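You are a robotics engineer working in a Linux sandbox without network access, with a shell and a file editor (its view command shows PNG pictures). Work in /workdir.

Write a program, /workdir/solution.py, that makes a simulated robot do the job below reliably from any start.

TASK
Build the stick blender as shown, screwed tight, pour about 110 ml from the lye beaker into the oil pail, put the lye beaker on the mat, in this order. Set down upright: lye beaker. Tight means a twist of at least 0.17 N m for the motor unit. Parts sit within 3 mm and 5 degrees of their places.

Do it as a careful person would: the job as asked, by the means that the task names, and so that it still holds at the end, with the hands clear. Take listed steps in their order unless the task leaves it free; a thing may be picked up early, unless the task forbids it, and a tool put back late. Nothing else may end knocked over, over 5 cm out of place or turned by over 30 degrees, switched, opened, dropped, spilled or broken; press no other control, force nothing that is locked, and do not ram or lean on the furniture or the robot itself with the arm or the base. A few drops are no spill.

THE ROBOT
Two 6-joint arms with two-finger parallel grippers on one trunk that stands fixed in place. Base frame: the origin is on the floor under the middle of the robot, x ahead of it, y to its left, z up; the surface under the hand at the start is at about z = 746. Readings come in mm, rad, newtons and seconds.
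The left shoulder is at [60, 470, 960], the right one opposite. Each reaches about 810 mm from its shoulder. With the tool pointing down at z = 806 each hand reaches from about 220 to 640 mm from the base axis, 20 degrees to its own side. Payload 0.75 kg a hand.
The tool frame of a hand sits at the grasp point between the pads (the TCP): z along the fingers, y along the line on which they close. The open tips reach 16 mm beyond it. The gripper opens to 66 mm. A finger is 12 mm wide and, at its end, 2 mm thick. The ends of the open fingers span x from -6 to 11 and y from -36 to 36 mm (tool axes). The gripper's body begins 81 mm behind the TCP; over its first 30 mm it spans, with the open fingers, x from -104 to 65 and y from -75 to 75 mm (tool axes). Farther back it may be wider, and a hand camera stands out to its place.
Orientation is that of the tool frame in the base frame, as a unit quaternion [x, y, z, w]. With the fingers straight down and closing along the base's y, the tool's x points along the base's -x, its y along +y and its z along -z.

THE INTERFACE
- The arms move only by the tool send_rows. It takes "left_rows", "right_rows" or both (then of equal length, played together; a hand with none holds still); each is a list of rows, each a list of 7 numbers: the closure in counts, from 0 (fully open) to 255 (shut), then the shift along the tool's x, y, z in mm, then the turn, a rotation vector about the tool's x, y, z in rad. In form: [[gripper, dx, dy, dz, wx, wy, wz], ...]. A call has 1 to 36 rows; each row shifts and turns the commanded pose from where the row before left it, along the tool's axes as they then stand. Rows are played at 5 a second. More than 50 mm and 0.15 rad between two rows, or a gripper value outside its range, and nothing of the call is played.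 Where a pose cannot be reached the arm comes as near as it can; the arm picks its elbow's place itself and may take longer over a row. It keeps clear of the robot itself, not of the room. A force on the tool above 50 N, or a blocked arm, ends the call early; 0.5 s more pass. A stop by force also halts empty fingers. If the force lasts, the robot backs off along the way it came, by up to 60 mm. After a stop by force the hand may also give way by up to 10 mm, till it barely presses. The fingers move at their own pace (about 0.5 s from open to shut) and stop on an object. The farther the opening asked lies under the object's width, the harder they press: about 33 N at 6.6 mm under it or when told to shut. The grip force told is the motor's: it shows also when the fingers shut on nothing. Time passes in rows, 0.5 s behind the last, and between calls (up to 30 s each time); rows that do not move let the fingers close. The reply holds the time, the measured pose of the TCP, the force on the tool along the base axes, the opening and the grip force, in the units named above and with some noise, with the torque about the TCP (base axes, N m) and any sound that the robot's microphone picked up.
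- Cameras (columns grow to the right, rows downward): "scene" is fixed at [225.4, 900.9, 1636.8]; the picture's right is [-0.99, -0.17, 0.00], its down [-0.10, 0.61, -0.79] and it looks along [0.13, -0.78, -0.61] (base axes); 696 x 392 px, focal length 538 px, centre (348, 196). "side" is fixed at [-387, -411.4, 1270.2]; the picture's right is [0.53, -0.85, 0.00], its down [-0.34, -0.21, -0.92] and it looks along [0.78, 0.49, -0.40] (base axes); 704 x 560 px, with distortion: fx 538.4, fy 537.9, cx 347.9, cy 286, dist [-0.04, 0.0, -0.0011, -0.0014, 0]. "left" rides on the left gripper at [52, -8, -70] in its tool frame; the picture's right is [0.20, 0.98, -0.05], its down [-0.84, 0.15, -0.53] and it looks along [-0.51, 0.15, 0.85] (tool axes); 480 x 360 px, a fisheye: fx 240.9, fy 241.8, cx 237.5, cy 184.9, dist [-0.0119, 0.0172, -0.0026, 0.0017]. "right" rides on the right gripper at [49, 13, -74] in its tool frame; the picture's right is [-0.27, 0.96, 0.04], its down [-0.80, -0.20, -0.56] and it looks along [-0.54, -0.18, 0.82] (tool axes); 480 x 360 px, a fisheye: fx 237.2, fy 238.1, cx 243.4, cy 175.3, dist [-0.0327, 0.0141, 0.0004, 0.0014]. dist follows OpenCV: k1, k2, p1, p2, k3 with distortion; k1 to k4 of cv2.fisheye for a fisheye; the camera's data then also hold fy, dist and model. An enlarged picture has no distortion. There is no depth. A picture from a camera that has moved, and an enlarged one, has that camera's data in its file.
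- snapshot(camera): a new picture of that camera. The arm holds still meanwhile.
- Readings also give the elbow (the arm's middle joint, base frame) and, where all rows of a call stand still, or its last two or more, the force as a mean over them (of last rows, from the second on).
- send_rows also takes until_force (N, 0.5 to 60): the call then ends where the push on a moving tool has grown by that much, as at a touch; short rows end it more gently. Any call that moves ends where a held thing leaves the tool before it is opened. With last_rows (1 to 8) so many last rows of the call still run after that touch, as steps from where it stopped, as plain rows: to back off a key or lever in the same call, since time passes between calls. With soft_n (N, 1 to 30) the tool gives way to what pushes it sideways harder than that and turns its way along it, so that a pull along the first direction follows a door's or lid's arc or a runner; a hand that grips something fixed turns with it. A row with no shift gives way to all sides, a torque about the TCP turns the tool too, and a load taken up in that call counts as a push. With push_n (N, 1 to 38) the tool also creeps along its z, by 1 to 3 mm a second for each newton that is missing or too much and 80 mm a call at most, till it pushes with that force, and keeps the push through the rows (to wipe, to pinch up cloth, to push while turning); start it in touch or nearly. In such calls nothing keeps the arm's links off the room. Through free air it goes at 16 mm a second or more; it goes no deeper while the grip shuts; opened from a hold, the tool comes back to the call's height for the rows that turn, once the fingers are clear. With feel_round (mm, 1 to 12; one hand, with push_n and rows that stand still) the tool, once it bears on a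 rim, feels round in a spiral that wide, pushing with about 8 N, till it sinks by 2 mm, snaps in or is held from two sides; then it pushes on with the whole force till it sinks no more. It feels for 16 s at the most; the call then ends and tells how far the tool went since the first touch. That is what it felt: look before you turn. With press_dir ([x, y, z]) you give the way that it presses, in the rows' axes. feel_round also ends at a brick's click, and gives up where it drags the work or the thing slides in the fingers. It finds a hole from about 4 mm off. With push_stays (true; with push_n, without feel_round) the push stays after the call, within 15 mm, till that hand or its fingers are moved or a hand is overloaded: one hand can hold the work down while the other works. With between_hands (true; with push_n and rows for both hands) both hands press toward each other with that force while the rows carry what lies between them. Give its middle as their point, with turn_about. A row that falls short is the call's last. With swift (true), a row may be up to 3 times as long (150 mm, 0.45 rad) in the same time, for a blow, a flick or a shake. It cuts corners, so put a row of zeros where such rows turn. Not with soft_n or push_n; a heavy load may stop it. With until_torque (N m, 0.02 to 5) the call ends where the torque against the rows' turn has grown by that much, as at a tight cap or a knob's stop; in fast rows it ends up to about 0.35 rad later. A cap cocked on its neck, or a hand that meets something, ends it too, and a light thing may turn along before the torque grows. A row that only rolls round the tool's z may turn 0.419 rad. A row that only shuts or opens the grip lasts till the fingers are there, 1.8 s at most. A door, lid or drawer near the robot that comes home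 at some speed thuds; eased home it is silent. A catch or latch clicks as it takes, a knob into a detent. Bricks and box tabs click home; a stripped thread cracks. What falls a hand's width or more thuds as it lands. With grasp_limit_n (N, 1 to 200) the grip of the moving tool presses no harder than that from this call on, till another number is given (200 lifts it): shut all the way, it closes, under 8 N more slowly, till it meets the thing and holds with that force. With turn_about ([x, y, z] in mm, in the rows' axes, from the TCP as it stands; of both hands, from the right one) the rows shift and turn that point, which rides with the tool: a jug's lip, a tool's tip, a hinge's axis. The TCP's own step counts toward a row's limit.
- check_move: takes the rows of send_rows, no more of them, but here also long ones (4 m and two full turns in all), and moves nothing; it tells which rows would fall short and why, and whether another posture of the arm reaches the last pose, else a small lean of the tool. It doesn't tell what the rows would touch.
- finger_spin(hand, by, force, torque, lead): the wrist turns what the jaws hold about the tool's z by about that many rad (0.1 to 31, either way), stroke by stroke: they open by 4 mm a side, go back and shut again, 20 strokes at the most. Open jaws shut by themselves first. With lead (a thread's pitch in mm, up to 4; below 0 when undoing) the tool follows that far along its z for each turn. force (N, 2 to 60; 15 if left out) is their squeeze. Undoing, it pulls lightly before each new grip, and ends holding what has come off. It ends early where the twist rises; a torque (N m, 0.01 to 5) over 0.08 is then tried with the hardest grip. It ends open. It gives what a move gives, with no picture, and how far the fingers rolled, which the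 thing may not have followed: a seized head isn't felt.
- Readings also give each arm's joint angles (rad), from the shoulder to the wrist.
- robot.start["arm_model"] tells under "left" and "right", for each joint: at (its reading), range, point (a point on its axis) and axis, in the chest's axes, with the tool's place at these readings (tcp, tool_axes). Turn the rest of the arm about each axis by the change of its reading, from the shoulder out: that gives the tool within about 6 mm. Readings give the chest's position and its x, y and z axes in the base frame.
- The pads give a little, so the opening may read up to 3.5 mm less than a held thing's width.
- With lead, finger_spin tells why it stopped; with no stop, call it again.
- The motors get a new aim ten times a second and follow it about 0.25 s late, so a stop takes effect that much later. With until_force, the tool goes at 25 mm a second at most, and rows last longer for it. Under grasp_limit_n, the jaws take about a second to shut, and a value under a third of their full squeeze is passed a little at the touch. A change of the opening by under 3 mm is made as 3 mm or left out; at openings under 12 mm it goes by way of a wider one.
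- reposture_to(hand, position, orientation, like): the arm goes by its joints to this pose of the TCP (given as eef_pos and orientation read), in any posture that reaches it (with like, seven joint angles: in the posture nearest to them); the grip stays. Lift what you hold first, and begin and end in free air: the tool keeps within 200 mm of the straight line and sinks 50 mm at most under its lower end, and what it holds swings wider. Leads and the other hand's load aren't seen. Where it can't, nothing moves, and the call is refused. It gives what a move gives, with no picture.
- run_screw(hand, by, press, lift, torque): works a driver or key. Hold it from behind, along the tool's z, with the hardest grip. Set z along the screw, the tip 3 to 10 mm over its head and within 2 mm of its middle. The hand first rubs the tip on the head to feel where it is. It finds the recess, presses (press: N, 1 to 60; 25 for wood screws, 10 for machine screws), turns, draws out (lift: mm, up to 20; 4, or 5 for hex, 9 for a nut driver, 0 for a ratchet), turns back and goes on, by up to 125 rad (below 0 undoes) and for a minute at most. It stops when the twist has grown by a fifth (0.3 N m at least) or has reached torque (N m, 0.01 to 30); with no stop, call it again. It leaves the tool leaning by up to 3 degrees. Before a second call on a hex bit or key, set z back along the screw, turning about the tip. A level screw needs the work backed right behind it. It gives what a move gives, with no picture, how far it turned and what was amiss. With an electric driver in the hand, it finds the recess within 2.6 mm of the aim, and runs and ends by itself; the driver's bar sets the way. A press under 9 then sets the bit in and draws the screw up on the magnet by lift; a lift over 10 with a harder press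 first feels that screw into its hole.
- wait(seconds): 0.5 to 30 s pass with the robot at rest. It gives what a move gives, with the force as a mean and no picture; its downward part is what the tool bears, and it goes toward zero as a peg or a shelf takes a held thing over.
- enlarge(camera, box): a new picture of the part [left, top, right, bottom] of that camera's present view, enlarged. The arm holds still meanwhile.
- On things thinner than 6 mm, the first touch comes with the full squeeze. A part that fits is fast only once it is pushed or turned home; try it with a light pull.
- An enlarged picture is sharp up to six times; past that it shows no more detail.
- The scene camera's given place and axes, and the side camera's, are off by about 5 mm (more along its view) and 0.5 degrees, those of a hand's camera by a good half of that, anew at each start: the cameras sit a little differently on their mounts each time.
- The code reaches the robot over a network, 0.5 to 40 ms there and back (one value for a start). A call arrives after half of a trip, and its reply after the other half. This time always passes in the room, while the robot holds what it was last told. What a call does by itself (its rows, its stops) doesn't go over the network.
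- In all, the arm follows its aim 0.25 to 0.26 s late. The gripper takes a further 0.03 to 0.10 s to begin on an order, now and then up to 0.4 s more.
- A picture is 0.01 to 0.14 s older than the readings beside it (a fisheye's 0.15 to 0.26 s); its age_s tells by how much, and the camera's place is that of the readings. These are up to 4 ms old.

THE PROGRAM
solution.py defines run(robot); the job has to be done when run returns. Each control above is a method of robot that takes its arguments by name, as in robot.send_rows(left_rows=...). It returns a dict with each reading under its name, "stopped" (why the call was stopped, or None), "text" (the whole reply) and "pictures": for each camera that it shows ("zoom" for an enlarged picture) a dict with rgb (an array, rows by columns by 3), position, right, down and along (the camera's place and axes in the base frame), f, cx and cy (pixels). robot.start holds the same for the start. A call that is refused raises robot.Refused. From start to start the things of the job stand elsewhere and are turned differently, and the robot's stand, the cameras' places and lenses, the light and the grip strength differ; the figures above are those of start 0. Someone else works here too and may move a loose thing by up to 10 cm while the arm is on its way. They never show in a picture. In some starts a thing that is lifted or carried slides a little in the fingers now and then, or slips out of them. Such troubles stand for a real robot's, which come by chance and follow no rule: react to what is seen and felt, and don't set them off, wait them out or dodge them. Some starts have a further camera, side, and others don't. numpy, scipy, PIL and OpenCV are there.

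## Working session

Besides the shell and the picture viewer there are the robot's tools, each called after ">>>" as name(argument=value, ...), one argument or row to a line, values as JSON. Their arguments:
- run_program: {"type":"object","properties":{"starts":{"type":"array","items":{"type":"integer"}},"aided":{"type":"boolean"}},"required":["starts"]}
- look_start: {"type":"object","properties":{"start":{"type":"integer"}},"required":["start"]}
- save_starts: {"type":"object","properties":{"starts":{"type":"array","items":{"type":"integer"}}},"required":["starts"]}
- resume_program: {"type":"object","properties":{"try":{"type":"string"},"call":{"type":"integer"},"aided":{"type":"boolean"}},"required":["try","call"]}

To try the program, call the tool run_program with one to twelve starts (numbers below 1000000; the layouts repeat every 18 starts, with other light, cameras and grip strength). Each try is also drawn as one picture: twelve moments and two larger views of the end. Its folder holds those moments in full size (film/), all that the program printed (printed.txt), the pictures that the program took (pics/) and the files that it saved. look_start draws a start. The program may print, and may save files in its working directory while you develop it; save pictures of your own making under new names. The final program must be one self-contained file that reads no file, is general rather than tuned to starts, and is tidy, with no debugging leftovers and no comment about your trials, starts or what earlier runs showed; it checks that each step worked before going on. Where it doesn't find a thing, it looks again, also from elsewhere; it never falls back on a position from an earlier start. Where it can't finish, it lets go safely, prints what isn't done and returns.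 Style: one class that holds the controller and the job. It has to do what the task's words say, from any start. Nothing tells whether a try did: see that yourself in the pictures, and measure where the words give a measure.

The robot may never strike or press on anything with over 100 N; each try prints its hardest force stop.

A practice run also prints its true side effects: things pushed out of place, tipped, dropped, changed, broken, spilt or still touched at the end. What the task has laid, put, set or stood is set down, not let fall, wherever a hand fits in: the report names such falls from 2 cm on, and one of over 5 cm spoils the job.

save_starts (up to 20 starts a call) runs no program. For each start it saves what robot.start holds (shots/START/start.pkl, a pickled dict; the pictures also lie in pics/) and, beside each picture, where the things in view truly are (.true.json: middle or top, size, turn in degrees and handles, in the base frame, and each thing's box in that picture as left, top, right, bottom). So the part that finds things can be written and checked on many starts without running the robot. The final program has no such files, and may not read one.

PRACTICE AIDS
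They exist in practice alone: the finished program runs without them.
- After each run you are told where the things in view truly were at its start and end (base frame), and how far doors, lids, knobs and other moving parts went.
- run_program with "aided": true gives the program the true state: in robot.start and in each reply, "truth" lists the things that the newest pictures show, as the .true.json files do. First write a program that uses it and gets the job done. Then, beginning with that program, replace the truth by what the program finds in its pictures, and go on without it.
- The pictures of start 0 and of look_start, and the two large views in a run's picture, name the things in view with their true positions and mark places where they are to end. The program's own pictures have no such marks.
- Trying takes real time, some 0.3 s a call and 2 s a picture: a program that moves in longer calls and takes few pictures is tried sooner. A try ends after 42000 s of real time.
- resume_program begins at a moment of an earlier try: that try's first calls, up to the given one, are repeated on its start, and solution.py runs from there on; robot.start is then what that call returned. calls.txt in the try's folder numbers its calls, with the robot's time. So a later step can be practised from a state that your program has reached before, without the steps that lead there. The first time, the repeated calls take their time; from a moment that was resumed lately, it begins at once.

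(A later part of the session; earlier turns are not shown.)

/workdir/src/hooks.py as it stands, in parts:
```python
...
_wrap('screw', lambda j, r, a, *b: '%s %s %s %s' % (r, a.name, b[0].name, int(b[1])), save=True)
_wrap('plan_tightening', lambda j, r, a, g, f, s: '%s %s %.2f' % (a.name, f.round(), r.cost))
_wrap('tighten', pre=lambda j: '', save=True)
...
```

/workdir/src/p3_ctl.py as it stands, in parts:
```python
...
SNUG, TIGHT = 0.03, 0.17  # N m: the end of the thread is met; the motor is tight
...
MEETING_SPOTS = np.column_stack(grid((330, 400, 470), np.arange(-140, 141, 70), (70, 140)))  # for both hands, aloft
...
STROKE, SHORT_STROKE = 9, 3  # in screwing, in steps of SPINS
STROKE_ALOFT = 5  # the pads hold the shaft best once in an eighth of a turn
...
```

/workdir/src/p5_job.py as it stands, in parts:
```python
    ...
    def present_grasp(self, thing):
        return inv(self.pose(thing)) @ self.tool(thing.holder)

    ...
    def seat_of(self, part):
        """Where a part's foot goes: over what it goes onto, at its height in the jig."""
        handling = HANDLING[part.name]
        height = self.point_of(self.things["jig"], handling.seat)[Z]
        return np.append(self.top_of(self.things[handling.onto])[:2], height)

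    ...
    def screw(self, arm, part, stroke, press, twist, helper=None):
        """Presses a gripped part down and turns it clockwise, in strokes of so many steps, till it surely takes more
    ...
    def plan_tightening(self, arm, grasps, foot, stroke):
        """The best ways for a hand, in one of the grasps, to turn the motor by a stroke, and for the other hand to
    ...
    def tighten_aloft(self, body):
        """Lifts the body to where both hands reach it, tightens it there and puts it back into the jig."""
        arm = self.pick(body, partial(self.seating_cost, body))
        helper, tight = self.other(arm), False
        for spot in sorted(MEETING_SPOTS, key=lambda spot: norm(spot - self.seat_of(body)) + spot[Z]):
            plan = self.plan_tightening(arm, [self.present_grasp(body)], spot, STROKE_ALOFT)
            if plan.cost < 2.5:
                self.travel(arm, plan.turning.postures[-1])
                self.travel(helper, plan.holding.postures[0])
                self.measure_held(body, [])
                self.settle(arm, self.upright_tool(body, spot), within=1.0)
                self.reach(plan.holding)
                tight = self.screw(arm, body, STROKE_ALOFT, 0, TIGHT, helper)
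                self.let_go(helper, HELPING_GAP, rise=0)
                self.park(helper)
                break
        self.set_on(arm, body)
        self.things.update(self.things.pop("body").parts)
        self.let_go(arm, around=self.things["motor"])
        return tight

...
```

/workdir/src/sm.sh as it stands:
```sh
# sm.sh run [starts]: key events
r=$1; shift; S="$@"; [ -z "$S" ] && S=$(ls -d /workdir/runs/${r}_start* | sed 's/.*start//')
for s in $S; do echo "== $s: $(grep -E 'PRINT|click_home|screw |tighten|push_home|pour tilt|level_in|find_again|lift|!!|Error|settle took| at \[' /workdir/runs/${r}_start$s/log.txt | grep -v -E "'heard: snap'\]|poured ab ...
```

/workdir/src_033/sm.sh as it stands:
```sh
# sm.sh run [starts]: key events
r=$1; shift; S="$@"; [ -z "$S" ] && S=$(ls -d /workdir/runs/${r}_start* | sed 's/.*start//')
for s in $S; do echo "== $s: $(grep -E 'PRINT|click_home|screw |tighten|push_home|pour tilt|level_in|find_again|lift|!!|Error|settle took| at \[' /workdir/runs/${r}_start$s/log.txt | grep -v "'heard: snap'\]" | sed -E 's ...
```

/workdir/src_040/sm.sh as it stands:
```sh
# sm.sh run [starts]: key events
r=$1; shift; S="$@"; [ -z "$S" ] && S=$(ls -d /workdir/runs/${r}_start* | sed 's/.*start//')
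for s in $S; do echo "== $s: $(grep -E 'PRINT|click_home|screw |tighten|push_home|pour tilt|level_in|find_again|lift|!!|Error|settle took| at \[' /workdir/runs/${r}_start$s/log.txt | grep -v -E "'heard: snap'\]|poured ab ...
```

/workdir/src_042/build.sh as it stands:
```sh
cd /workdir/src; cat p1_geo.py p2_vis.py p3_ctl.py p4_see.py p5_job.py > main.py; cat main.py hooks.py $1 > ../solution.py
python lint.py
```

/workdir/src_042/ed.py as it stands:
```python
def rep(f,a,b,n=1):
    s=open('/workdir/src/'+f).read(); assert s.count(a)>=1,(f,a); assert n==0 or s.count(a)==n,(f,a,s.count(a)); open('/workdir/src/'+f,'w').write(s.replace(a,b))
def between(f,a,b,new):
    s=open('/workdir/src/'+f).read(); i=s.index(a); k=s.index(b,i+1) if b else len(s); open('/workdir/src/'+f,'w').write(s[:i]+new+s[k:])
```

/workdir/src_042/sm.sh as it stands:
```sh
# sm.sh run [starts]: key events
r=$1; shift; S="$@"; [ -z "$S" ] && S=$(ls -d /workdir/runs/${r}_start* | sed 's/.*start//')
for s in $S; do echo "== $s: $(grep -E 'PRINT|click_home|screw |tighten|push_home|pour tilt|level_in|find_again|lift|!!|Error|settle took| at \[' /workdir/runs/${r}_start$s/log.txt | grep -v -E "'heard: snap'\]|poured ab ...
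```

```bash
cd /workdir/src && cat p3_ctl.py
```

```text
# ----------------------------------------------------------------------------------------- the job

TABLE_HEIGHT = 746.0  # roughly, in the base frame
WORK_AREA = np.array([[200.0, -520.0], [700.0, 620.0]])  # two corners
LEAFLET_AREA = np.array([[560.0, -200.0], [800.0, 480.0]])
SURVEY_SPOTS = np.array([[430, -260, 30], [330, 60, 30], [540, 60, 30], [330, 380, 30], [540, 380, 30]], float)
SURVEY_ORDER = ("jig", "mat", "leaflet", "shaft", "motor", "battery", "rod", "coupling", "beaker")  # after the pail
SURVEY_FLOOR = 255.0  # the arms stay above this till they know what stands on the table
GAZE = 0.25  # a hand's camera sees past the fingers at this angle to them
CRUISE_HEIGHT = 185.0  # above every loose thing
TRAVEL_ROOM = 25.0
JOINT_LEVERS = np.array([450, 450, 380, 150, 200, 80])  # about how far the hand moves, per rad
SLACK = np.array([0.3] * 3 + [7e-4] * 3)  # how far a calibrated camera may still be off in one picture
CELL = 8  # pixels
PARTS = ("rod", "shaft", "coupling", "motor", "battery")  # in the leaflet's order
LOOSE_PARTS, CLICKING_PARTS = ("rod", "shaft"), ("coupling", "battery")
KIT = ("jig", *PARTS, "body")
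APPROACH, LIFT, HOVER = 65.0, 45.0, 16.0
MARGINS = (6.0, 1.0, -3.0)  # between the arms and the things: as a rule, and where there is no other way
SNUG, TIGHT = 0.03, 0.17  # N m: the end of the thread is met; the motor is tight
TWIST_NOISE = 0.055  # N m, of one reading
THREAD = 50  # the most that it takes to screw the motor on, in steps of SPINS
PRESSES = (3, 3, 9, 15, 20, 25, 29, 33, 37, 41, 45, 49, 53)  # tried one after the other till a part clicks
SCREW_PRESS, FORCE_LIMIT = 26.0, 40.0
HELPING_GAP = 50.0
HELPING_GRASPS = list(itertools.product((58, 80), (0.1, 0.3, 0.5), (0, np.pi)))  # height on the shaft, pitch, roll
TURNING_GRASPS = ((218, -0.05), (228, 0.35), (233, 0.7), (238, 1.05))  # height above the shaft's foot, pitch
MEETING_SPOTS = np.column_stack(grid((330, 400, 470), np.arange(-140, 141, 70), (70, 140)))  # for both hands, aloft
DOSE = 110.0  # ml
CARRY_HEIGHT = 116.0  # of the beaker's foot: above the pail
LIP_INSET, RIM_GAP = 33.0, 14.0  # how far the beaker's lip is inside the pail's rim, and its wall from that rim
TILTS = np.radians(np.arange(1, 91))
NO_FORCE = np.zeros(3)
STROKE, SHORT_STROKE = 9, 3  # in screwing, in steps of SPINS
STROKE_ALOFT = 5  # the pads hold the shaft best once in an eighth of a turn
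SPINS = np.radians(np.arange(0, 360, 10))

# How each thing is handled; heights are those of a kit of scale 1.
#   grip, width: where on its axis the pads take it, and how thick it is there
#   pitches: the angles between the fingers and its cross-section that serve, the best first
#   onto, entry, seat: what it goes onto, and the heights of its foot where it meets that and where it sits
#   rests: how far above its seat it may stop before it is let go, clicked or screwed home
HANDLING = {
    "rod": Record(grip=115, width=8, weight=0.5, pitches=(0.9, 0.7, 1.1, 0.5, 0.3, 0.1),
                  onto="jig", entry=28, seat=24, rests=0),
    "shaft": Record(grip=68, width=25, weight=0.8, pitches=(0.6, 0.75, 0.45, 0.3, 0.15),
                    onto="rod", entry=170, seat=16, rests=7),
    "coupling": Record(grip=13.5, width=19, weight=0.1, pitches=(1.1, 0.9, 1.3, 1.5, 0.75, 0.65),
                       onto="rod", entry=170, seat=161, rests=7.5),
    "motor": Record(grip=69, width=54, weight=3.5, pitches=(0.35, 0.2, 0.5, 0.65, 0.05, 0.8, -0.1),
                    onto="shaft", entry=181, seat=144, rests=4),
    "battery": Record(grip=31, width=54, weight=1.2, pitches=(0.6, 0.45, 0.8, 1.0, 1.2, 1.4),
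                      onto="motor", entry=269, seat=260, rests=8),
    "body": Record(grip=185, width=54, weight=4.9, pitches=(0.35, 0.2, 0.5, 0.05, 0.65),
                   onto="jig", entry=28, seat=16, rests=0.5),
    "beaker": Record(grip=57, width=54, weight=1.6, pitches=(0.45, 0.3, 0.6, 0.8, 1.0)),
}
TOPPLED_PITCHES = (0.35, 0.2, 0.5, 0.05, 0.65, -0.1, -0.3, 0.8, -0.5, -0.65, -0.8)  # for a part that has fallen over
PARKED = np.array([0.0, -0.45, 1.75, 0.0, 1.3, 0.0])


def cheapest(options):
    return min(options, key=lambda option: option.cost, default=Record(cost=np.inf))


def ranked(finds):
    return sorted(finds, key=lambda find: -find.score)


def stroke_lengths(costs, q):
    """For each spin, through how many of the next clockwise ones the hand can go on with ease."""
    eased = (costs < np.inf) & (strain(q) < 1.2)
    linked = eased & np.roll(eased, 1) & (abs(q - np.roll(q, 1, 0)).max(1) < 0.5)
    return np.cumprod([np.roll(linked, steps) for steps in range(STROKE)], axis=0).sum(0)


def leg(start, end):
    """The corners of a joint move between two postures: while the wrist is nearly straight, it alone moves."""
    if start[4] * np.sign(end[4]) > 0.25:
        return np.array([start, end])
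    before, after = np.maximum([abs(start[4]) - 0.3, abs(end[4]) - 0.3], [0, 1e-3])
    corners = np.tile(start + (end - start) * before / (before + after), (2, 1))
    corners[:, 4] = np.clip([start[4], end[4]], -0.3, 0.3)
    return np.array([start, *corners, end])


def postures_along(corners):
    return np.vstack([np.linspace(start, end, 3 + int(norm((end - start) * JOINT_LEVERS) / 14))
                      for start, end in zip(corners, corners[1:])])


class BlenderJob:
    """The controller of both arms and all cameras, and the job that they do."""

    def __init__(self, robot):
        self.robot = robot
        self.random = np.random.default_rng(0)
        self.table = unknown([10], TABLE_HEIGHT)
        self.kit_scale = unknown([0.06], 1.0)
        self.floor = SURVEY_FLOOR
        self.margin = MARGINS[0]
        self.things = {}
        self.fill = self.oil_level = None
        self.heard = ""
        self.at_rest = False
        self.arms = {}
        for hand in SHOULDERS:
            q = read_joints(robot.start, hand)
            self.arms[hand] = Record(
                name=hand, q=q, aim=q, aim_checks=0, way=np.ones(6), bias=np.zeros((2, 6)), stickiness=0.9,
                closure=0.0, gap=robot.start[hand + "_finger_gap"], force=0.0, twist=0.0,
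                load=0.0, held=None, sweep=[],
                offsets=unknown(np.radians([1.2, 0.5, 0.7, 3, 2, 2])), base=unknown([6, 6, 3]),
                drift=unknown(np.radians([0.1, 0.1, 0.1, 0.6, 0.4, 0.3])),  # further offsets, near the present posture
                sag=unknown([0, 5e-4, 1e-3, 2e-3, 2e-3, 0], np.array([0, 0, 1.7e-3, 3e-3, 1e-3, 0])))
        self.cameras = {}
        for name, picture in robot.start["pictures"].items():
            arm = self.arms.get(name)
            self.cameras[name] = Record(
                name=name, arm=arm, mount=self.mount_of(arm, picture), fisheye=picture.get("model") == "fisheye",
                focal=picture["f"], centre=np.array([picture["cx"], picture["cy"]]),
                size=np.array(picture["rgb"].shape[1::-1]),
                error=unknown([3] * 3 + [0.005] * 3 if arm else [7] * 3 + [0.009] * 3))

    # ------------------------------------------------------------------------- where everything is

    @staticmethod
    def misreading(arm, q):
        return arm.offsets.value + arm.drift.value + arm.sag.value * weight_torques(q, arm.load)

    def frames(self, arm, q):
        """Where an arm's links truly are when its joints read q."""
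        true = q + self.misreading(arm, q)
        return shift(SHOULDERS[arm.name] + arm.base.value - UP * self.table.value) @ link_frames(true)

    def tool(self, arm, q=None):
        return self.frames(arm, arm.q if q is None else q)[..., 5, :, :]

    def joints(self, arm, tool, bend):
        """What the joints read when the tool truly has this pose."""
        true = joints_for(shift(UP * self.table.value - SHOULDERS[arm.name] - arm.base.value) @ tool, bend)
        return true - self.misreading(arm, true)

    def other(self, arm):
        return next(other for other in self.arms.values() if other is not arm)

    def posture(self):
        return {hand: Record(q=arm.q, gap=arm.gap) for hand, arm in self.arms.items()}

    @staticmethod
    def mount_of(arm, picture):
        """A camera's given pose, on its hand or in the base frame."""
        carrier = shift(SHOULDERS[arm.name]) @ tool_frame(arm.q) if arm else IDENTITY
        return inv(carrier) @ picture_pose(picture)

    def camera_pose(self, camera, mount, posture):
        carrier = self.tool(camera.arm, posture[camera.name].q) if camera.arm else shift(-UP * self.table.value)
        return carrier @ mount @ step_pose(camera.error.value)

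    def look_pose(self, look):
        return self.camera_pose(look.camera, look.mount, look.posture) @ inv(step_pose(look.slack))

    def pose(self, thing):
        """A thing's frame: the origin at the middle of its foot, z along its axis."""
        carrier = self.tool(thing.holder) if thing.holder else IDENTITY
        return carrier @ thing.pose @ step_pose(thing.nudge.value)

    def shape_frame(self, thing, pose=None):
        return (self.pose(thing) if pose is None else pose) @ np.diag([thing.scale.value[0]] * 3 + [1])

    def point_of(self, thing, height):
        """A point on a thing's axis; the height is that of its unscaled shape."""
        return apply(self.shape_frame(thing), UP[None] * height)[0]

    def middle(self, thing):
        return self.point_of(thing, thing.form.height / 2)

    def top_of(self, thing):
        return self.point_of(thing, thing.form.height)

    def balls(self, arm, q, gap):
        frames = self.frames(arm, q)[..., BODY.link, :3, :]
        centres = BODY.centre + np.outer(BODY.jaw, [0, gap / 2, 0])
        return np.einsum("...nij,nj->...ni", frames[..., :3], centres) + frames[..., 3]

    def bulk(self, arm, q, gap=None, cargo=None):
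        """The balls of an arm and its cargo (a thing and its pose in the tool frame) at a list of postures."""
        centres, radii = self.balls(arm, q, arm.gap if gap is None else gap), BODY.radius
        if cargo or arm.held:
            thing, hold = cargo or (arm.held, arm.held.pose)
            ends = min(thing.form.radius, thing.form.height / 2)
            axis = np.outer(np.linspace(ends, thing.form.height - ends, 5), UP)
            centres = np.concatenate([centres, apply(self.shape_frame(thing, self.tool(arm, q) @ hold), axis)], 1)
            radii = np.append(radii, [1.1 * thing.form.radius * thing.scale.value] * 5)
        return centres, radii

    def height(self, arm, q):
        """How high the lowest point of a forearm, its hand and its cargo is, at each of a list of postures."""
        centres, radii = self.bulk(arm, q)
        return (centres[..., Z] - radii)[:, np.count_nonzero(BODY.link <= 1):].min(1)

    def room(self, arm, q, gap=None, touching=(), cargo=None):
        """How much room an arm has beyond the safety margins, at each of a list of postures.

        The fingers and the cargo may meet the things named in touching.
        """
        centres, radii = self.bulk(arm, q, gap, cargo)
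        tips = np.append(BODY.jaw != 0, np.ones(len(radii) - len(BODY.jaw), bool))
        trunk = np.count_nonzero(BODY.link <= 1)
        hand = slice(np.count_nonzero(BODY.link < 5), None)
        limits = [balls_apart(centres[:, hand], radii[hand], centres[:, :trunk], radii[:trunk]) - 10,
                  5 * ((centres[..., Z] - radii)[:, trunk:len(BODY.jaw)].min(1) - self.floor + 1.7 - 0.7 * self.margin)]
        centres, radii, tips = centres[:, trunk:], radii[trunk:], tips[trunk:]
        low, high = PLATFORM - UP * self.table.value
        limits.append((norm(centres - np.clip(centres, low, high), axis=-1) - radii).min(1) - 8)
        other = self.other(arm)
        sweep = np.array(other.sweep or [other.q])
        for others in self.balls(other, sweep, other.gap):
            limits.append(balls_apart(centres, radii, others, BODY.radius) - 12)
        for thing in self.things.values():
            if thing is (cargo[0] if cargo else arm.held):
                continue
            for pose in self.tool(other, sweep) @ thing.pose if thing is other.held else [self.pose(thing)]:
                points = apply(inv(self.shape_frame(thing, pose)), centres)
                distances = distance_to(thing.form, points) * thing.scale.value - radii
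                limits.append(distances[:, ~(tips & (thing.name in touching))].min(1) - self.margin)
        return np.minimum.reduce(limits)

    # ------------------------------------------------------------------------------ moving the arms

    def call(self, control, **arguments):
        reply = getattr(self.robot, control)(**arguments)
        for hand, arm in self.arms.items():
            if hand + "_eef_pos" in reply:
                arm.q, arm.gap = read_joints(reply, hand), reply[hand + "_finger_gap"]
                arm.force, arm.twist = norm(reply[hand + "_contact_force"]), reply[hand + "_ft_torque"][Z]
        self.heard += " ".join(line for line in reply["text"].splitlines() if "heard" in line)
        return reply

    def pause(self, seconds=0.5):
        self.call("wait", seconds=seconds)
        self.at_rest = True

    def play(self, arm, aims, **options):
        """Sends the rows that take an arm's commanded joints straight from one aim to the next."""
        path = [arm.aim]
        for aim in aims:
            frames = tool_frame(np.linspace(path[-1], aim, 9))
            steps = 8 * step_between(frames[:-1], frames[1:])
            count = 1 + int(max(norm(steps[:, :3], axis=1).max() / 42, norm(steps[:, 3:], axis=1).max() / 0.125,
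                                abs(aim - path[-1]).max() / 0.2))
            path.extend(np.linspace(path[-1], aim, count + 1)[1:])
        frames = tool_frame(np.array(path))
        rows = [[float(arm.closure), *step] for step in step_between(frames[:-1], frames[1:]).tolist()]
        arm.aim, self.at_rest = path[-1], False
        for first in range(0, len(rows), 36):
            reply = self.call("send_rows", **{arm.name + "_rows": rows[first:first + 36]}, **options)
            if reply["stopped"] or "short by" in reply["text"]:
                arm.aim, arm.aim_checks = arm.q + (0 if reply["stopped"] else self.lead(arm, arm.q, arm.way)), 0
                break
        if reply["stopped"]:
            raise RuntimeError(f"the {arm.name} arm was stopped: {reply['stopped']}")

    @staticmethod
    def lead(arm, q, way):
        """How far the aim has to be ahead of joints that are to come to rest at q, moving that way."""
        weight = weight_torques(q, arm.load)
        friction = arm.stickiness * (FRICTION + LOADED_FRICTION * abs(weight))
        return way * friction - SOFTNESS * weight + np.where(way > 0, *arm.bias)

    @staticmethod
    def learn(arm, target):
        """Corrects the leads by how far the joints have come to rest from their target."""
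        arm.bias[(arm.way < 0).astype(int), range(6)] += 0.45 * np.clip(target - arm.q, -0.015, 0.015)

    @staticmethod
    def check_aim(arm, target):
        """After a long move, corrects the reckoning of the commanded pose, which is never told, and of the friction."""
        miss, friction = target - arm.q, arm.way * FRICTION
        arm.aim_checks += 1
        arm.aim = arm.aim - miss / min(arm.aim_checks, 8)
        if arm.aim_checks > 2:
            arm.stickiness = np.clip(arm.stickiness + 0.1 * (miss @ friction) / (friction @ friction), 0.4, 1.6)

    def follow(self, arm, path, force=None):
        """Moves along a path of joints: in free air, learning from the miss, or else bearing with a force."""
        q, aims = arm.q, []
        for target in path:
            bearing = 0 if force is None else SOFTNESS * torques(link_frames(target), force)
            moves = abs(target - q) > 6e-4
            way = np.where(moves, np.sign(target - q), arm.way)
            if not aims and (way != arm.way).any():  # joints that turn back first take up their play
                aims.append(np.where(way != arm.way, q + self.lead(arm, q, way) - 0.002 * way + bearing, arm.aim))
            aims.append(target + self.lead(arm, target, way) + bearing)
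            q, arm.way = np.where(moves, target, q), way
        self.play(arm, aims + aims[-1:])
        if arm.q[4] * arm.aim[4] < 0:
            arm.aim = joints_for(tool_frame(arm.aim), np.sign(arm.q[4]))
        elif force is None:
            self.learn(arm, path[-1])

    def path_through(self, arm, tools):
        path = self.joints(arm, tools, np.sign(arm.q[4]))
        smooth = abs(np.diff(np.vstack([arm.q, path]), axis=0)) < 0.6
        if not (smooth & (path > JOINT_LOW - 0.1) & (path < JOINT_HIGH + 0.1)).all():
            raise RuntimeError(f"the {arm.name} arm cannot follow its path")
        return path

    def line(self, arm, goal, force=None, stride=15.0):
        """Moves the tool straight to a pose, slowing down toward it."""
        start = self.tool(arm)
        step = step_between(start, goal)
        length = max(norm(step[:3]), 200 * norm(step[3:]), 1e-6)
        left = [0.0]
        while left[0] + min(stride, 2 + left[0]) < length:
            left.insert(0, left[0] + min(stride, 2 + left[0]))
        self.follow(arm, self.path_through(arm, poses_between(start, goal, 1 - np.array(left) / length)), force)

    def settle(self, arm, goal, point=PAD, within=0.5):
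        """Moves the tool to a pose and corrects it till a point of the tool frame is where it should be."""
        misses = []
        for attempt in range(14):
            step = step_between(goal @ shift(point), self.tool(arm) @ shift(point))
            miss = goal[:3, :3] @ step[:3]
            if norm(miss[:2]) < within * (1 + attempt / 12) and abs(miss[Z]) < 1.8 and norm(step[3:]) < 0.015:
                return
            misses.append(miss)
            if attempt >= 4 and min(misses[-4:] @ unit(miss)) > 4:
                raise RuntimeError(f"something holds the {arm.name} arm back")
            self.line(arm, goal)

    def route(self, arm, goal):
        """Postures between which straight joint moves lead to the goal with room to spare."""
        ends = np.array([arm.q, goal])
        ends_room = self.room(arm, ends)

        def is_clear(postures):
            away = norm((postures[:, None] - ends) * JOINT_LEVERS, axis=-1)
            return self.room(arm, postures) > np.minimum(TRAVEL_ROOM, (ends_room - 4 + 0.12 * away).min(1))

        for count in (60, 300):
            nodes = arm.q + self.random.random((count, 1)) * (goal - arm.q) + self.random.random((count, 1)) * (
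                self.random.normal([0, -0.4, -0.1, 0, 0, 0], [0.5, 0.4, 0.4, 0.7, 0.7, 0.5], (count, 6)))
            nodes = nodes[strain(nodes) < np.inf]
            nodes = np.vstack([ends, nodes[is_clear(nodes)]])
            costs = norm((nodes[:, None] - nodes) * JOINT_LEVERS, axis=-1) + 80
            costs += 300 * (np.outer(nodes[:, 4], nodes[:, 4]) < 0)
            checked = set()
            while True:
                total, towards = dijkstra(costs, indices=1, return_predecessors=True)
                if total[0] == np.inf:
                    break
                chain = [0]
                while chain[-1] != 1:
                    chain.append(towards[chain[-1]])
                for a, b in zip(chain, chain[1:]):
                    if (a, b) not in checked and not is_clear(postures_along(leg(nodes[a], nodes[b]))).all():
                        costs[a, b] = costs[b, a] = np.inf
                        break
                    checked.add((a, b))
                else:
                    return nodes[chain[1:]]
        raise RuntimeError(f"the {arm.name} arm finds no free way")

    def go(self, arm, goal):
        for _ in range(6):
            miss = step_between(tool_frame(arm.q), tool_frame(goal))
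            if norm(miss[:3]) < 18 and norm(miss[3:]) < 0.07 and abs(arm.q - goal).max() < 0.2:
                return
            arm.bias = np.zeros((2, 6))
            for posture in self.route(arm, goal):
                corners = leg(arm.q, posture)
                self.follow(arm, [*corners[1:-1], posture + 0.04 * unit(corners[-2] - posture), posture], NO_FORCE)
                if abs(arm.q - posture).max() > 0.28:
                    break
                self.check_aim(arm, posture)
        raise RuntimeError(f"the {arm.name} arm does not get where it is sent")

    def raised(self, arm, q):
        """A posture with the shoulder lifted till the hand is at cruising height, or as far as there is room."""
        postures = q - np.outer(np.arange(0, max(q[1] - JOINT_LOW[1], 0.01), 0.05), np.arange(6) == 1)
        low = self.height(arm, postures) < CRUISE_HEIGHT
        room = self.room(arm, postures)
        return postures[np.append(low[:-1] & (room[1:] > min(room[0], TRAVEL_ROOM) - 2), False).argmin()]

    def travel(self, arm, goal):
        """Goes to a posture by way of cruising height."""
        if abs(arm.q - goal).max() > 0.25:
            arm.drift.value[:] = 0
            self.go(arm, self.raised(arm, arm.q))
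            self.go(arm, self.raised(arm, goal))
        self.go(arm, goal)

    def park(self, arm):
        self.travel(arm, PARKED)

    def park_both(self):
        for arm in self.arms.values():
            self.park(arm)

    def rate_paths(self, arm, tools, start=None, bends=(1, -1), load=0.0, **conditions):
        """For each of a list of tool paths its cost (infinite if it cannot be followed) and its joints.

        With a start posture, each path is led by a straight line from there.
        """
        if start is not None:
            lead_in = [poses_between(self.tool(arm, start), path[0], np.arange(8) / 8) for path in tools]
            tools, bends = np.concatenate([lead_in, tools], 1), np.sign(start[4:5])
        q = np.array([self.joints(arm, tools, bend) for bend in bends])
        costs = np.where(abs(np.diff(q, axis=2)).max((2, 3)) < 0.9, strain(q).mean(2), np.inf)
        able = costs < np.inf
        if able.any():
            room = self.room(arm, q[able].reshape(-1, 6), **conditions).reshape(able.sum(), -1).min(1)
            overload = np.maximum(weight_torques(q[able], load)[..., 1].max(1) - EASY_LIFT, 0)
            costs[able] += np.where(room > 0, 8 / (8 + abs(room)), np.inf) + 2.5 * overload ** 2
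        return costs.min(0), q[costs.argmin(0), np.arange(len(tools))]

    def set_gap(self, arm, gap, **options):
        arm.closure = float(np.clip(255 * (1 - gap / OPENING), 0, 255))
        self.play(arm, [arm.aim], **options)
```

```bash
cd /workdir/src && python - <<'E'
from ed import *
rep('p5_job.py','''        for spot in sorted(MEETING_SPOTS, key=lambda spot: norm(spot - self.seat_of(body)) + spot[Z]):
            plan = self.plan_tightening(arm, [self.present_grasp(body)], spot, STROKE_ALOFT)
''','''        spots = sorted(MEETING_SPOTS, key=lambda spot: norm(spot - self.seat_of(body)) + spot[Z])
        for stroke, spot in itertools.product((STROKE_ALOFT, SHORT_STROKE), spots):
            plan = self.plan_tightening(arm, [self.present_grasp(body)], spot, stroke)
''')
rep('p5_job.py','self.screw(arm, body, STROKE_ALOFT, 0, TIGHT, helper)','self.screw(arm, body, stroke, 0, TIGHT, helper)')
rep('hooks.py',"'%s %s %.2f' % (a.name, f.round(), r.cost))","'%s %s %d %.2f' % (a.name, f.round(), s, r.cost) if r.cost < 9 or 'body' not in j.things else None)")
E
sh build.sh; cat sc2.py; ls /workdir/runs | tail -8; df -h /workdir | tail -1
```

```text
LINT unused {'profile'}
import glob,sys,re
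for pat in sys.argv[1:]:
  for d in sorted(glob.glob('../runs/'+pat)):
    try: L=[l.split() for l in open(d+'/screw.txt')]
    except: continue
    parts=[[]]
    for l in L:
        if parts[-1] and float(l[0])<=float(parts[-1][-1][0]): parts.append([])
        parts[-1].append(l)
    P=parts[0]; T=[l for l in P if len(l)>8 and float(l[0])>300]
    mv=[round((float(a[7])-float(b[7])+180)%360-180) for a,b in zip(T,T[1:])]
    i=next((n for n,m in enumerate(mv) if m>=3),len(mv))
    print(d[9:].replace('_start','/'),' '.join('%.0f'%(100*float(l[1])) for l in T[max(i-1,0):i+1]),'|',' '.join('%.0f(%d)'%(100*float(l[1]),m) if n<2 else '%.0f'%(100*float(l[1])) for n,(l,m) in enumerate(zip(T[i+1:],mv[i:])))[:70], '||'+' '.join(l[1] for l in parts[1][6:]) if len(parts)>1 else '')
042_start86
042_start87
042_start88
043_start80
043_start86
043_start89
043_start90
043_start91
/dev/vda        252G  9.5G   72G  12% /
```

>>> run_program(
  starts=[92,93,94,95,96,97,98,99,104,116,122,100],
  aided=true,
)

```text
start 92: the program ran to its end; ended at 974 s after 764 calls; force stops 0; side effects: none; picture: runs/044_start92/film.png
truly, at the start (base frame, mm): beater rod middle [248.0, 30.0, 809.0], turned 85.0 degrees; blender shaft middle [503.0, 218.0, 806.0], turned -123.0 degrees; drive coupling middle [537.0, -5.0, 747.0], turned 113.0 degrees; motor unit middle [309.0, 206.0, 764.0], turned 104.0 degrees; battery pack middle [432.0, 126.0, 761.0], turned -83.0 degrees; lye beaker middle [227.0, -91.0, 784.0], turned 21.0 degrees; oil pail middle [417.0, -188.0, 785.0], turned -153.0 degrees; mat top [445.0, -343.0, 740.0], turned -85.0 degrees
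truly, at the end (base frame, mm): beater rod middle [396.0, 3.0, 833.0], turned -147.0 degrees; blender shaft middle [396.0, 3.0, 822.0], turned -155.0 degrees; drive coupling middle [396.0, 3.0, 906.0], turned 32.0 degrees; motor unit middle [396.0, 3.0, 942.0], turned 72.0 degrees; battery pack middle [396.0, 3.0, 1018.0], turned -113.0 degrees; lye beaker middle [445.0, -344.0, 787.0], turned -68.0 degrees; oil pail middle [417.0, -188.0, 785.0], turned -153.0 degrees; mat top [445.0, -343.0, 740.0], turned -85.0 degrees

start 93: the program ran to its end; ended at 897 s after 714 calls; force stops 0; side effects: none; picture: runs/044_start93/film.png
truly, at the start (base frame, mm): beater rod middle [270.0, 382.0, 822.0], turned 62.0 degrees; blender shaft middle [263.0, 10.0, 819.0], turned -174.0 degrees; drive coupling middle [425.0, 392.0, 759.0], turned 95.0 degrees; motor unit middle [454.0, 273.0, 776.0], turned -17.0 degrees; battery pack middle [300.0, 90.0, 773.0], turned -52.0 degrees; lye beaker middle [345.0, -174.0, 797.0], turned 52.0 degrees; oil pail middle [483.0, -119.0, 797.0], turned 90.0 degrees; mat top [520.0, -259.0, 752.0], turned -80.0 degrees
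truly, at the end (base frame, mm): beater rod middle [441.0, 83.0, 846.0], turned -119.0 degrees; blender shaft middle [441.0, 83.0, 835.0], turned -38.0 degrees; drive coupling middle [441.0, 83.0, 920.0], turned 6.0 degrees; motor unit middle [441.0, 83.0, 956.0], turned 45.0 degrees; battery pack middle [441.0, 83.0, 1033.0], turned -81.0 degrees; lye beaker middle [522.0, -258.0, 800.0], turned 32.0 degrees; oil pail middle [483.0, -119.0, 797.0], turned 90.0 degrees; mat top [520.0, -259.0, 752.0], turned -80.0 degrees

start 94: the program ran to its end; ended at 866 s after 708 calls; force stops 0; side effects: none; picture: runs/044_start94/film.png
truly, at the start (base frame, mm): beater rod middle [354.0, 220.0, 811.0], turned -168.0 degrees; blender shaft middle [359.0, 115.0, 808.0], turned 111.0 degrees; drive coupling middle [566.0, -102.0, 748.0], turned 51.0 degrees; motor unit middle [545.0, 411.0, 765.0], turned -49.0 degrees; battery pack middle [472.0, 138.0, 762.0], turned 9.0 degrees; lye beaker middle [487.0, -225.0, 785.0], turned -83.0 degrees; oil pail middle [317.0, -84.0, 785.0], turned -139.0 degrees; mat top [427.0, -355.0, 740.0], turned -98.0 degrees
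truly, at the end (base frame, mm): beater rod middle [458.0, -7.0, 835.0], turned -167.0 degrees; blender shaft middle [459.0, -7.0, 824.0], turned 52.0 degrees; drive coupling middle [458.0, -7.0, 910.0], turned 45.0 degrees; motor unit middle [459.0, -7.0, 946.0], turned 72.0 degrees; battery pack middle [459.0, -7.0, 1024.0], turned 78.0 degrees; lye beaker middle [431.0, -354.0, 788.0], turned -93.0 degrees; oil pail middle [317.0, -84.0, 785.0], turned -139.0 degrees; mat top [427.0, -355.0, 740.0], turned -98.0 degrees

start 95: the program ran to its end; ended at 923 s after 717 calls; force stops 0; side effects: none; picture: runs/044_start95/film.png
truly, at the start (base frame, mm): beater rod middle [547.0, 163.0, 819.0], turned 12.0 degrees; blender shaft middle [377.0, 418.0, 816.0], turned 173.0 degrees; drive coupling middle [287.0, 57.0, 753.0], turned -41.0 degrees; motor unit middle [352.0, 179.0, 771.0], turned 25.0 degrees; battery pack middle [435.0, 297.0, 768.0], turned 42.0 degrees; lye beaker middle [378.0, -345.0, 790.0], turned 168.0 degrees; oil pail middle [521.0, -45.0, 790.0], turned -96.0 degrees; mat top [541.0, -260.0, 746.0], turned -76.0 degrees
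truly, at the end (base frame, mm): beater rod middle [438.0, 75.0, 844.0], turned 129.0 degrees; blender shaft middle [439.0, 75.0, 833.0], turned -178.0 degrees; drive coupling middle [438.0, 75.0, 921.0], turned -10.0 degrees; motor unit middle [439.0, 75.0, 959.0], turned 78.0 degrees; battery pack middle [439.0, 75.0, 1039.0], turned 83.0 degrees; lye beaker middle [544.0, -258.0, 793.0], turned 118.0 degrees; oil pail middle [521.0, -45.0, 790.0], turned -96.0 degrees; mat top [541.0, -260.0, 746.0], turned -76.0 degrees

start 96: the program ran to its end; ended at 1011 s after 803 calls; force stops 0; side effects: none; picture: runs/044_start96/film.png
truly, at the start (base frame, mm): beater rod middle [221.0, 93.0, 812.0], turned -22.0 degrees; blender shaft middle [301.0, 182.0, 808.0], turned 154.0 degrees; drive coupling middle [522.0, -27.0, 746.0], turned 136.0 degrees; motor unit middle [382.0, 320.0, 764.0], turned -142.0 degrees; battery pack middle [254.0, 327.0, 761.0], turned -139.0 degrees; lye beaker middle [521.0, -154.0, 783.0], turned -22.0 degrees; oil pail middle [347.0, -193.0, 783.0], turned 109.0 degrees; mat top [459.0, -362.0, 739.0], turned -87.0 degrees
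truly, at the end (base frame, mm): beater rod middle [421.0, -14.0, 837.0], turned -93.0 degrees; blender shaft middle [421.0, -14.0, 825.0], turned 66.0 degrees; drive coupling middle [421.0, -14.0, 913.0], turned -65.0 degrees; motor unit middle [421.0, -14.0, 951.0], turned 21.0 degrees; battery pack middle [421.0, -14.0, 1030.0], turned -20.0 degrees; lye beaker middle [458.0, -358.0, 786.0], turned -22.0 degrees; oil pail middle [347.0, -193.0, 783.0], turned 109.0 degrees; mat top [459.0, -362.0, 739.0], turned -87.0 degrees

start 97: the program ran to its end; ended at 893 s after 691 calls; force stops 0; side effects: none; picture: runs/044_start97/film.png
truly, at the start (base frame, mm): beater rod middle [285.0, 263.0, 807.0], turned 43.0 degrees; blender shaft middle [498.0, 362.0, 804.0], turned 1.0 degrees; drive coupling middle [389.0, 90.0, 747.0], turned 75.0 degrees; motor unit middle [474.0, 96.0, 763.0], turned -47.0 degrees; battery pack middle [406.0, 253.0, 760.0], turned 118.0 degrees; lye beaker middle [343.0, -202.0, 785.0], turned 110.0 degrees; oil pail middle [275.0, -1.0, 785.0], turned -21.0 degrees; mat top [433.0, -373.0, 740.0], turned -92.0 degrees
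truly, at the end (base frame, mm): beater rod middle [425.0, -22.0, 830.0], turned 73.0 degrees; blender shaft middle [424.0, -22.0, 820.0], turned -80.0 degrees; drive coupling middle [425.0, -22.0, 902.0], turned 148.0 degrees; motor unit middle [424.0, -22.0, 936.0], turned 117.0 degrees; battery pack middle [424.0, -22.0, 1010.0], turned -158.0 degrees; lye beaker middle [433.0, -370.0, 788.0], turned 70.0 degrees; oil pail middle [275.0, -1.0, 785.0], turned -21.0 degrees; mat top [433.0, -373.0, 740.0], turned -92.0 degrees

start 98: the program ran to its end; ended at 996 s after 784 calls; force stops 0; side effects: none; picture: runs/044_start98/film.png
truly, at the start (base frame, mm): beater rod middle [270.0, 173.0, 824.0], turned 81.0 degrees; blender shaft middle [222.0, 299.0, 821.0], turned 151.0 degrees; drive coupling middle [345.0, 517.0, 758.0], turned 26.0 degrees; motor unit middle [321.0, 320.0, 776.0], turned 86.0 degrees; battery pack middle [478.0, 336.0, 773.0], turned -147.0 degrees; lye beaker middle [373.0, -148.0, 795.0], turned -110.0 degrees; oil pail middle [453.0, 34.0, 795.0], turned 20.0 degrees; mat top [521.0, -146.0, 750.0], turned -79.0 degrees
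truly, at the end (base frame, mm): beater rod middle [435.0, 194.0, 850.0], turned 132.0 degrees; blender shaft middle [435.0, 194.0, 838.0], turned -178.0 degrees; drive coupling middle [435.0, 194.0, 928.0], turned 167.0 degrees; motor unit middle [435.0, 194.0, 966.0], turned 107.0 degrees; battery pack middle [435.0, 194.0, 1047.0], turned -147.0 degrees; lye beaker middle [524.0, -145.0, 798.0], turned -141.0 degrees; oil pail middle [453.0, 34.0, 795.0], turned 20.0 degrees; mat top [521.0, -146.0, 750.0], turned -79.0 degrees

start 99: the program ran to its end; ended at 915 s after 729 calls; force stops 0; side effects: none; picture: runs/044_start99/film.png
truly, at the start (base frame, mm): beater rod middle [340.0, 188.0, 810.0], turned -169.0 degrees; blender shaft middle [628.0, 298.0, 808.0], turned 31.0 degrees; drive coupling middle [519.0, 48.0, 751.0], turned 96.0 degrees; motor unit middle [403.0, 74.0, 767.0], turned -172.0 degrees; battery pack middle [349.0, -34.0, 764.0], turned 53.0 degrees; lye beaker middle [371.0, -383.0, 789.0], turned 128.0 degrees; oil pail middle [385.0, -212.0, 790.0], turned 67.0 degrees; mat top [477.0, -415.0, 745.0], turned -94.0 degrees
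truly, at the end (base frame, mm): beater rod middle [479.0, -64.0, 833.0], turned 83.0 degrees; blender shaft middle [479.0, -64.0, 823.0], turned -139.0 degrees; drive coupling middle [479.0, -64.0, 902.0], turned 125.0 degrees; motor unit middle [479.0, -64.0, 936.0], turned 48.0 degrees; battery pack middle [479.0, -64.0, 1008.0], turned 112.0 degrees; lye beaker middle [477.0, -418.0, 792.0], turned 138.0 degrees; oil pail middle [385.0, -212.0, 790.0], turned 67.0 degrees; mat top [477.0, -415.0, 745.0], turned -94.0 degrees

start 104: the program ran to its end; ended at 985 s after 773 calls; force stops 0; side effects: none; picture: runs/044_start104/film.png
truly, at the start (base frame, mm): beater rod middle [270.0, 454.0, 816.0], turned 175.0 degrees; blender shaft middle [406.0, 525.0, 813.0], turned 83.0 degrees; drive coupling middle [331.0, 481.0, 757.0], turned -30.0 degrees; motor unit middle [297.0, 326.0, 773.0], turned -55.0 degrees; battery pack middle [411.0, 415.0, 770.0], turned 110.0 degrees; lye beaker middle [352.0, -39.0, 795.0], turned -94.0 degrees; oil pail middle [554.0, 76.0, 795.0], turned 6.0 degrees; mat top [567.0, -91.0, 750.0], turned -75.0 degrees
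truly, at the end (base frame, mm): beater rod middle [459.0, 242.0, 839.0], turned 13.0 degrees; blender shaft middle [459.0, 242.0, 828.0], turned 74.0 degrees; drive coupling middle [459.0, 242.0, 909.0], turned -33.0 degrees; motor unit middle [459.0, 242.0, 942.0], turned -170.0 degrees; battery pack middle [459.0, 242.0, 1015.0], turned -20.0 degrees; lye beaker middle [566.0, -91.0, 798.0], turned -114.0 degrees; oil pail middle [554.0, 76.0, 795.0], turned 6.0 degrees; mat top [567.0, -91.0, 750.0], turned -75.0 degrees

start 116: the program ran to its end; ended at 1011 s after 782 calls; force stops 0; side effects: none; picture: runs/044_start116/film.png
truly, at the start (base frame, mm): beater rod middle [270.0, 173.0, 824.0], turned 81.0 degrees; blender shaft middle [222.0, 299.0, 821.0], turned 151.0 degrees; drive coupling middle [345.0, 517.0, 758.0], turned 26.0 degrees; motor unit middle [321.0, 320.0, 776.0], turned 86.0 degrees; battery pack middle [478.0, 336.0, 773.0], turned -147.0 degrees; lye beaker middle [373.0, -148.0, 795.0], turned -110.0 degrees; oil pail middle [453.0, 34.0, 795.0], turned 20.0 degrees; mat top [521.0, -146.0, 750.0], turned -79.0 degrees
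truly, at the end (base frame, mm): beater rod middle [435.0, 194.0, 850.0], turned 84.0 degrees; blender shaft middle [435.0, 195.0, 838.0], turned -118.0 degrees; drive coupling middle [435.0, 194.0, 928.0], turned 119.0 degrees; motor unit middle [435.0, 195.0, 966.0], turned 51.0 degrees; battery pack middle [435.0, 195.0, 1047.0], turned -147.0 degrees; lye beaker middle [523.0, -144.0, 798.0], turned -141.0 degrees; oil pail middle [453.0, 34.0, 795.0], turned 20.0 degrees; mat top [521.0, -146.0, 750.0], turned -79.0 degrees

start 122: the program ran to its end; ended at 1194 s after 936 calls; force stops 0; side effects: none; picture: runs/044_start122/film.png
truly, at the start (base frame, mm): beater rod middle [270.0, 454.0, 816.0], turned 175.0 degrees; blender shaft middle [406.0, 525.0, 813.0], turned 83.0 degrees; drive coupling middle [331.0, 481.0, 757.0], turned -30.0 degrees; motor unit middle [297.0, 326.0, 773.0], turned -55.0 degrees; battery pack middle [411.0, 415.0, 770.0], turned 110.0 degrees; lye beaker middle [352.0, -39.0, 795.0], turned -94.0 degrees; oil pail middle [554.0, 76.0, 795.0], turned 6.0 degrees; mat top [567.0, -91.0, 750.0], turned -75.0 degrees
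truly, at the end (base frame, mm): beater rod middle [459.0, 242.0, 839.0], turned 39.0 degrees; blender shaft middle [460.0, 242.0, 828.0], turned 79.0 degrees; drive coupling middle [459.0, 242.0, 909.0], turned -113.0 degrees; motor unit middle [460.0, 242.0, 942.0], turned -155.0 degrees; battery pack middle [460.0, 242.0, 1015.0], turned 120.0 degrees; lye beaker middle [567.0, -91.0, 798.0], turned -114.0 degrees; oil pail middle [554.0, 76.0, 795.0], turned 6.0 degrees; mat top [567.0, -91.0, 750.0], turned -75.0 degrees

start 100: the program ran to its end; ended at 899 s after 719 calls; force stops 0; side effects: none; picture: runs/044_start100/film.png
truly, at the start (base frame, mm): beater rod middle [535.0, 19.0, 818.0], turned 11.0 degrees; blender shaft middle [347.0, 346.0, 815.0], turned -179.0 degrees; drive coupling middle [296.0, 68.0, 758.0], turned 47.0 degrees; motor unit middle [445.0, 463.0, 774.0], turned -63.0 degrees; battery pack middle [434.0, 187.0, 771.0], turned -54.0 degrees; lye beaker middle [298.0, -99.0, 796.0], turned 30.0 degrees; oil pail middle [478.0, -100.0, 796.0], turned -125.0 degrees; mat top [430.0, -313.0, 752.0], turned -94.0 degrees
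truly, at the end (base frame, mm): beater rod middle [435.0, 38.0, 840.0], turned -14.0 degrees; blender shaft middle [435.0, 38.0, 830.0], turned -61.0 degrees; drive coupling middle [435.0, 38.0, 910.0], turned -46.0 degrees; motor unit middle [435.0, 38.0, 944.0], turned 40.0 degrees; battery pack middle [435.0, 38.0, 1016.0], turned -85.0 degrees; lye beaker middle [430.0, -311.0, 799.0], turned 20.0 degrees; oil pail middle [478.0, -100.0, 796.0], turned -125.0 degrees; mat top [430.0, -313.0, 752.0], turned -94.0 degrees
```

```bash
cd /workdir/src; W=70 N=18 sh sm.sh 044; python sc2.py '044_*'
```

```text
== 100: 94 beaker 62.6 peak 0.27 020;302 click True 24 at [-0.3 0.6 0.4] ;465 screw True left motor 9 060;478 plan_tightening left [437. 39. 15.] 3 0.59 ;478 plan_tightening right [437. 39. 15.] 3 0.41 ;545 screw True right motor 3 063;623 click True 29 at [0.1 0.9 -0.8] ;679 pour tilt 84.3 (84.0) poured 118.1 fill 120.9;719 all done;
== 104: 97 beaker 62.2 peak 0.29 020;299 click True 23 at [0.5 -0. 0.8] ;460 screw True left motor 9 068;472 plan_tightening left [454. 243. 16.] 3 inf ;472 plan_tightening right [454. 243. 16.] 3 inf ;491 plan_tightening left [400 140 70] 5 0.35 ;512 settle took 8;563 screw True left body 5 078;677 click True 26 at [-0. -0.3 0.4] ;734 pour tilt 84.6 (84.3) poured 112.7 fill 120.0;773 all done;
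== 116: 94 beaker 62.4 peak 0.21 020;305 click True 22 at [0.6 -0.3 -0.9] ;474 screw True left motor 9 062;484 plan_tightening left [435. 193. 17.] 3 inf ;484 plan_tightening right [435. 193. 17.] 3 inf ;505 plan_tightening left [400 140 140] 5 0.56 ;576 screw True left body 5 072;685 click True 24 at [-1.1 1.2 -0.3] ;743 pour tilt 84.4 (84.2) poured 117.9 fill 120.4;782 all done;
== 122: 89 beaker 63.0 peak 0.22 020;159 short;278 find_again coupling [322.2 489.8 9.4] tilt 0.0 [-0.4 -0. 0.6] tilt;322 find_again coupling [308.4 494.8 9.4] tilt 0.0 [-0.5 1. 0.6] tilt ;348 trouble: the coupling cannot be taken;348 at ['attempt', 'mount', 'insert', 'pick'];367 find_again coupling [310.3 520. 9.4] tilt 0.0 [-0.5 -0.2 0.6] tilt;408 find_again coupling [301. 619.4 9. ] tilt 90.0 [-0.5 1.2 -0. ] til;465 click True 20 at [0.5 0.2 -0.1] ;623 screw True left motor 9 108;635 plan_tightening left [452. 242. 15.] 3 inf ;635 plan_tightening right [452. 242. 15.] 3 inf ;654 plan_tightening left [330 140 70] 5 1.26 ;733 screw True left body 5 118;839 click True -5 at [-0.7 -1.3 0.5] ;897 pour tilt 83.9 (83.4) poured 113.7 fill 121.7;936 all done;
== 92: 94 beaker 62.2 peak 0.13 020;313 click True 32 at [0.4 0. -0.2] ;460 screw True left motor 8 066;470 plan_tightening left [400. 2. 16.] 3 0.52 ;470 plan_tightening right [400. 2. 16.] 3 0.38 ;535 screw True right motor 3 069;620 click True 28 at [-0.1 0.3 0.3] ;674 find_again pail [420.9 -190.5 47.6] tilt 0.0 [-1.2 0.4 0.4] tilt 0;694 find_again pail [420.7 -190.3 47.6] tilt 0.0 [-1. 0.3 0.4] tilt 0;722 pour tilt 84.6 (84.3) poured 116.7 fill 120.0;764 all done;
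== 93: 90 beaker 62.6 peak 0.22 020;295 click True 29 at [1. -0.4 -0.4] ;452 screw True left motor 8 060;464 plan_tightening left [440. 82. 16.] 3 0.40 ;464 plan_tightening right [440. 82. 16.] 3 0.42 ;528 screw True left motor 3 063;606 click True 25 at [-0.3 -0.5 -0.8] ;663 pour tilt 84.3 (83.8) poured 102.8 fill 120.9;709 find_again beaker [520.1 -258.7 50.8] tilt 0.0 [0.2 -0.1 0.2] tilt;714 all done;
== 94: 96 beaker 62.2 peak 0.26 020;141 settle took 8;303 click True 27 at [0.4 0.2 1.7] ;335 lift W 10.0 ;452 screw True left motor 5 058;463 plan_tightening left [462. -5. 16.] 3 0.62 ;463 plan_tightening right [462. -5. 16.] 3 0.39 ;529 screw True right motor 3 061;589 settle took 9;611 click True 29 at [-0.3 0.2 -1. ] ;669 pour tilt 84.6 (84.6) poured 118.0 fill 120.0;708 all done;
== 95: 97 beaker 61.8 peak 0.12 020;295 settle took 9;316 click True 36 at [-0.4 0. -1. ] ;470 screw True left motor 6 062;481 plan_tightening left [442. 75. 17.] 3 0.41 ;481 plan_tightening right [442. 75. 17.] 3 0.43 ;544 screw True left motor 3 065;618 click True 21 at [0.1 0.3 -0.8] ;677 pour tilt 84.9 (84.7) poured 116.7 fill 119.2;717 all done;
== 96: 95 beaker 61.8 peak 0.27 020;120 lift W 9.8 ;319 find_again coupling [545.6 450.7 10.4] tilt 0.0 [0.8 -0.5 -0.4] ti;375 click True 20 at [1.5 -0.9 0.2] ;530 screw True left motor 9 071;543 plan_tightening left [426. -12. 17.] 3 0.44 ;543 plan_tightening right [426. -12. 17.] 3 0.40 ;628 screw True right motor 3 074;704 click True 27 at [0.6 -0.9 -0.8] ;762 pour tilt 84.9 (85.0) poured 118.1 fill 119.2;803 all done;
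== 97: 91 beaker 62.3 peak 0.23 020;139 settle took 11;307 click True 21 at [-0.7 -0.4 -0.3] ;342 lift W 9.9 ;442 screw True left motor 9 066;455 plan_tightening left [424. -24. 16.] 3 0.42 ;455 plan_tightening right [424. -24. 16.] 3 0.40 ;518 screw True right motor 3 069;595 click True 31 at [-0.1 -0.6 -0.1] ;651 pour tilt 84.5 (84.5) poured 120.7 fill 120.2;691 all done;
== 98: 92 beaker 62.4 peak 0.19 020;308 click True 26 at [-0.8 0.7 1.1] ;478 screw True left motor 9 062;489 plan_tightening left [434. 191. 17.] 3 inf ;489 plan_tightening right [434. 191. 17.] 3 inf ;510 plan_tightening left [400 140 140] 5 0.56 ;579 screw True left body 5 072;686 click True 27 at [-0.6 0.7 -1.4] ;745 pour tilt 84.4 (84.0) poured 114.0 fill 120.4;784 all done;
== 99: 92 beaker 62.9 peak 0.19 020;308 click True 29 at [0. 0.7 -0.1] ;342 lift W 9.7 ;467 screw True left motor 6 060;479 plan_tightening left [480. -64. 15.] 3 0.86 ;479 plan_tightening right [480. -64. 15.] 3 0.39 ;550 screw True right motor 3 063;628 click True 25 at [-1.3 1.6 -0.7] ;690 pour tilt 84.0 (83.7) poured 112.3 fill 121.5;729 all done;
44/100 3 11 | 40(3) ||0.35 0.57
44/104 7 8 | 14(3) 11(4) 20 24 ||0.00 -0.02 -0.07 0.04 0.83
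44/116 9 15 | 19(8) 12(10) 13 ||0.03 0.00 0.13 0.03 0.06 0.44
44/122 7 14 | 22(5) 19(10) ||-0.04 0.02 -0.05 -0.04 0.10 0.27 0.38 0.28
44/92 1 | 34(10) ||0.42
44/93 9 9 | 11(7) 19(10) 16 ||0.18 0.62
44/94  |  ||0.53
44/95  |  ||0.69
44/96 4 19 | 6(9) 9(9) 18 17 ||0.26 0.26 0.09 0.63
44/97 20 | 28(5) ||0.66
44/98 3 3 | 15(3) 12(1) 4 23 28 ||-0.02 -0.03 -0.07 -0.08 0.72
44/99 15 | 15(9) 17(11) ||0.37 0.20 0.63
```

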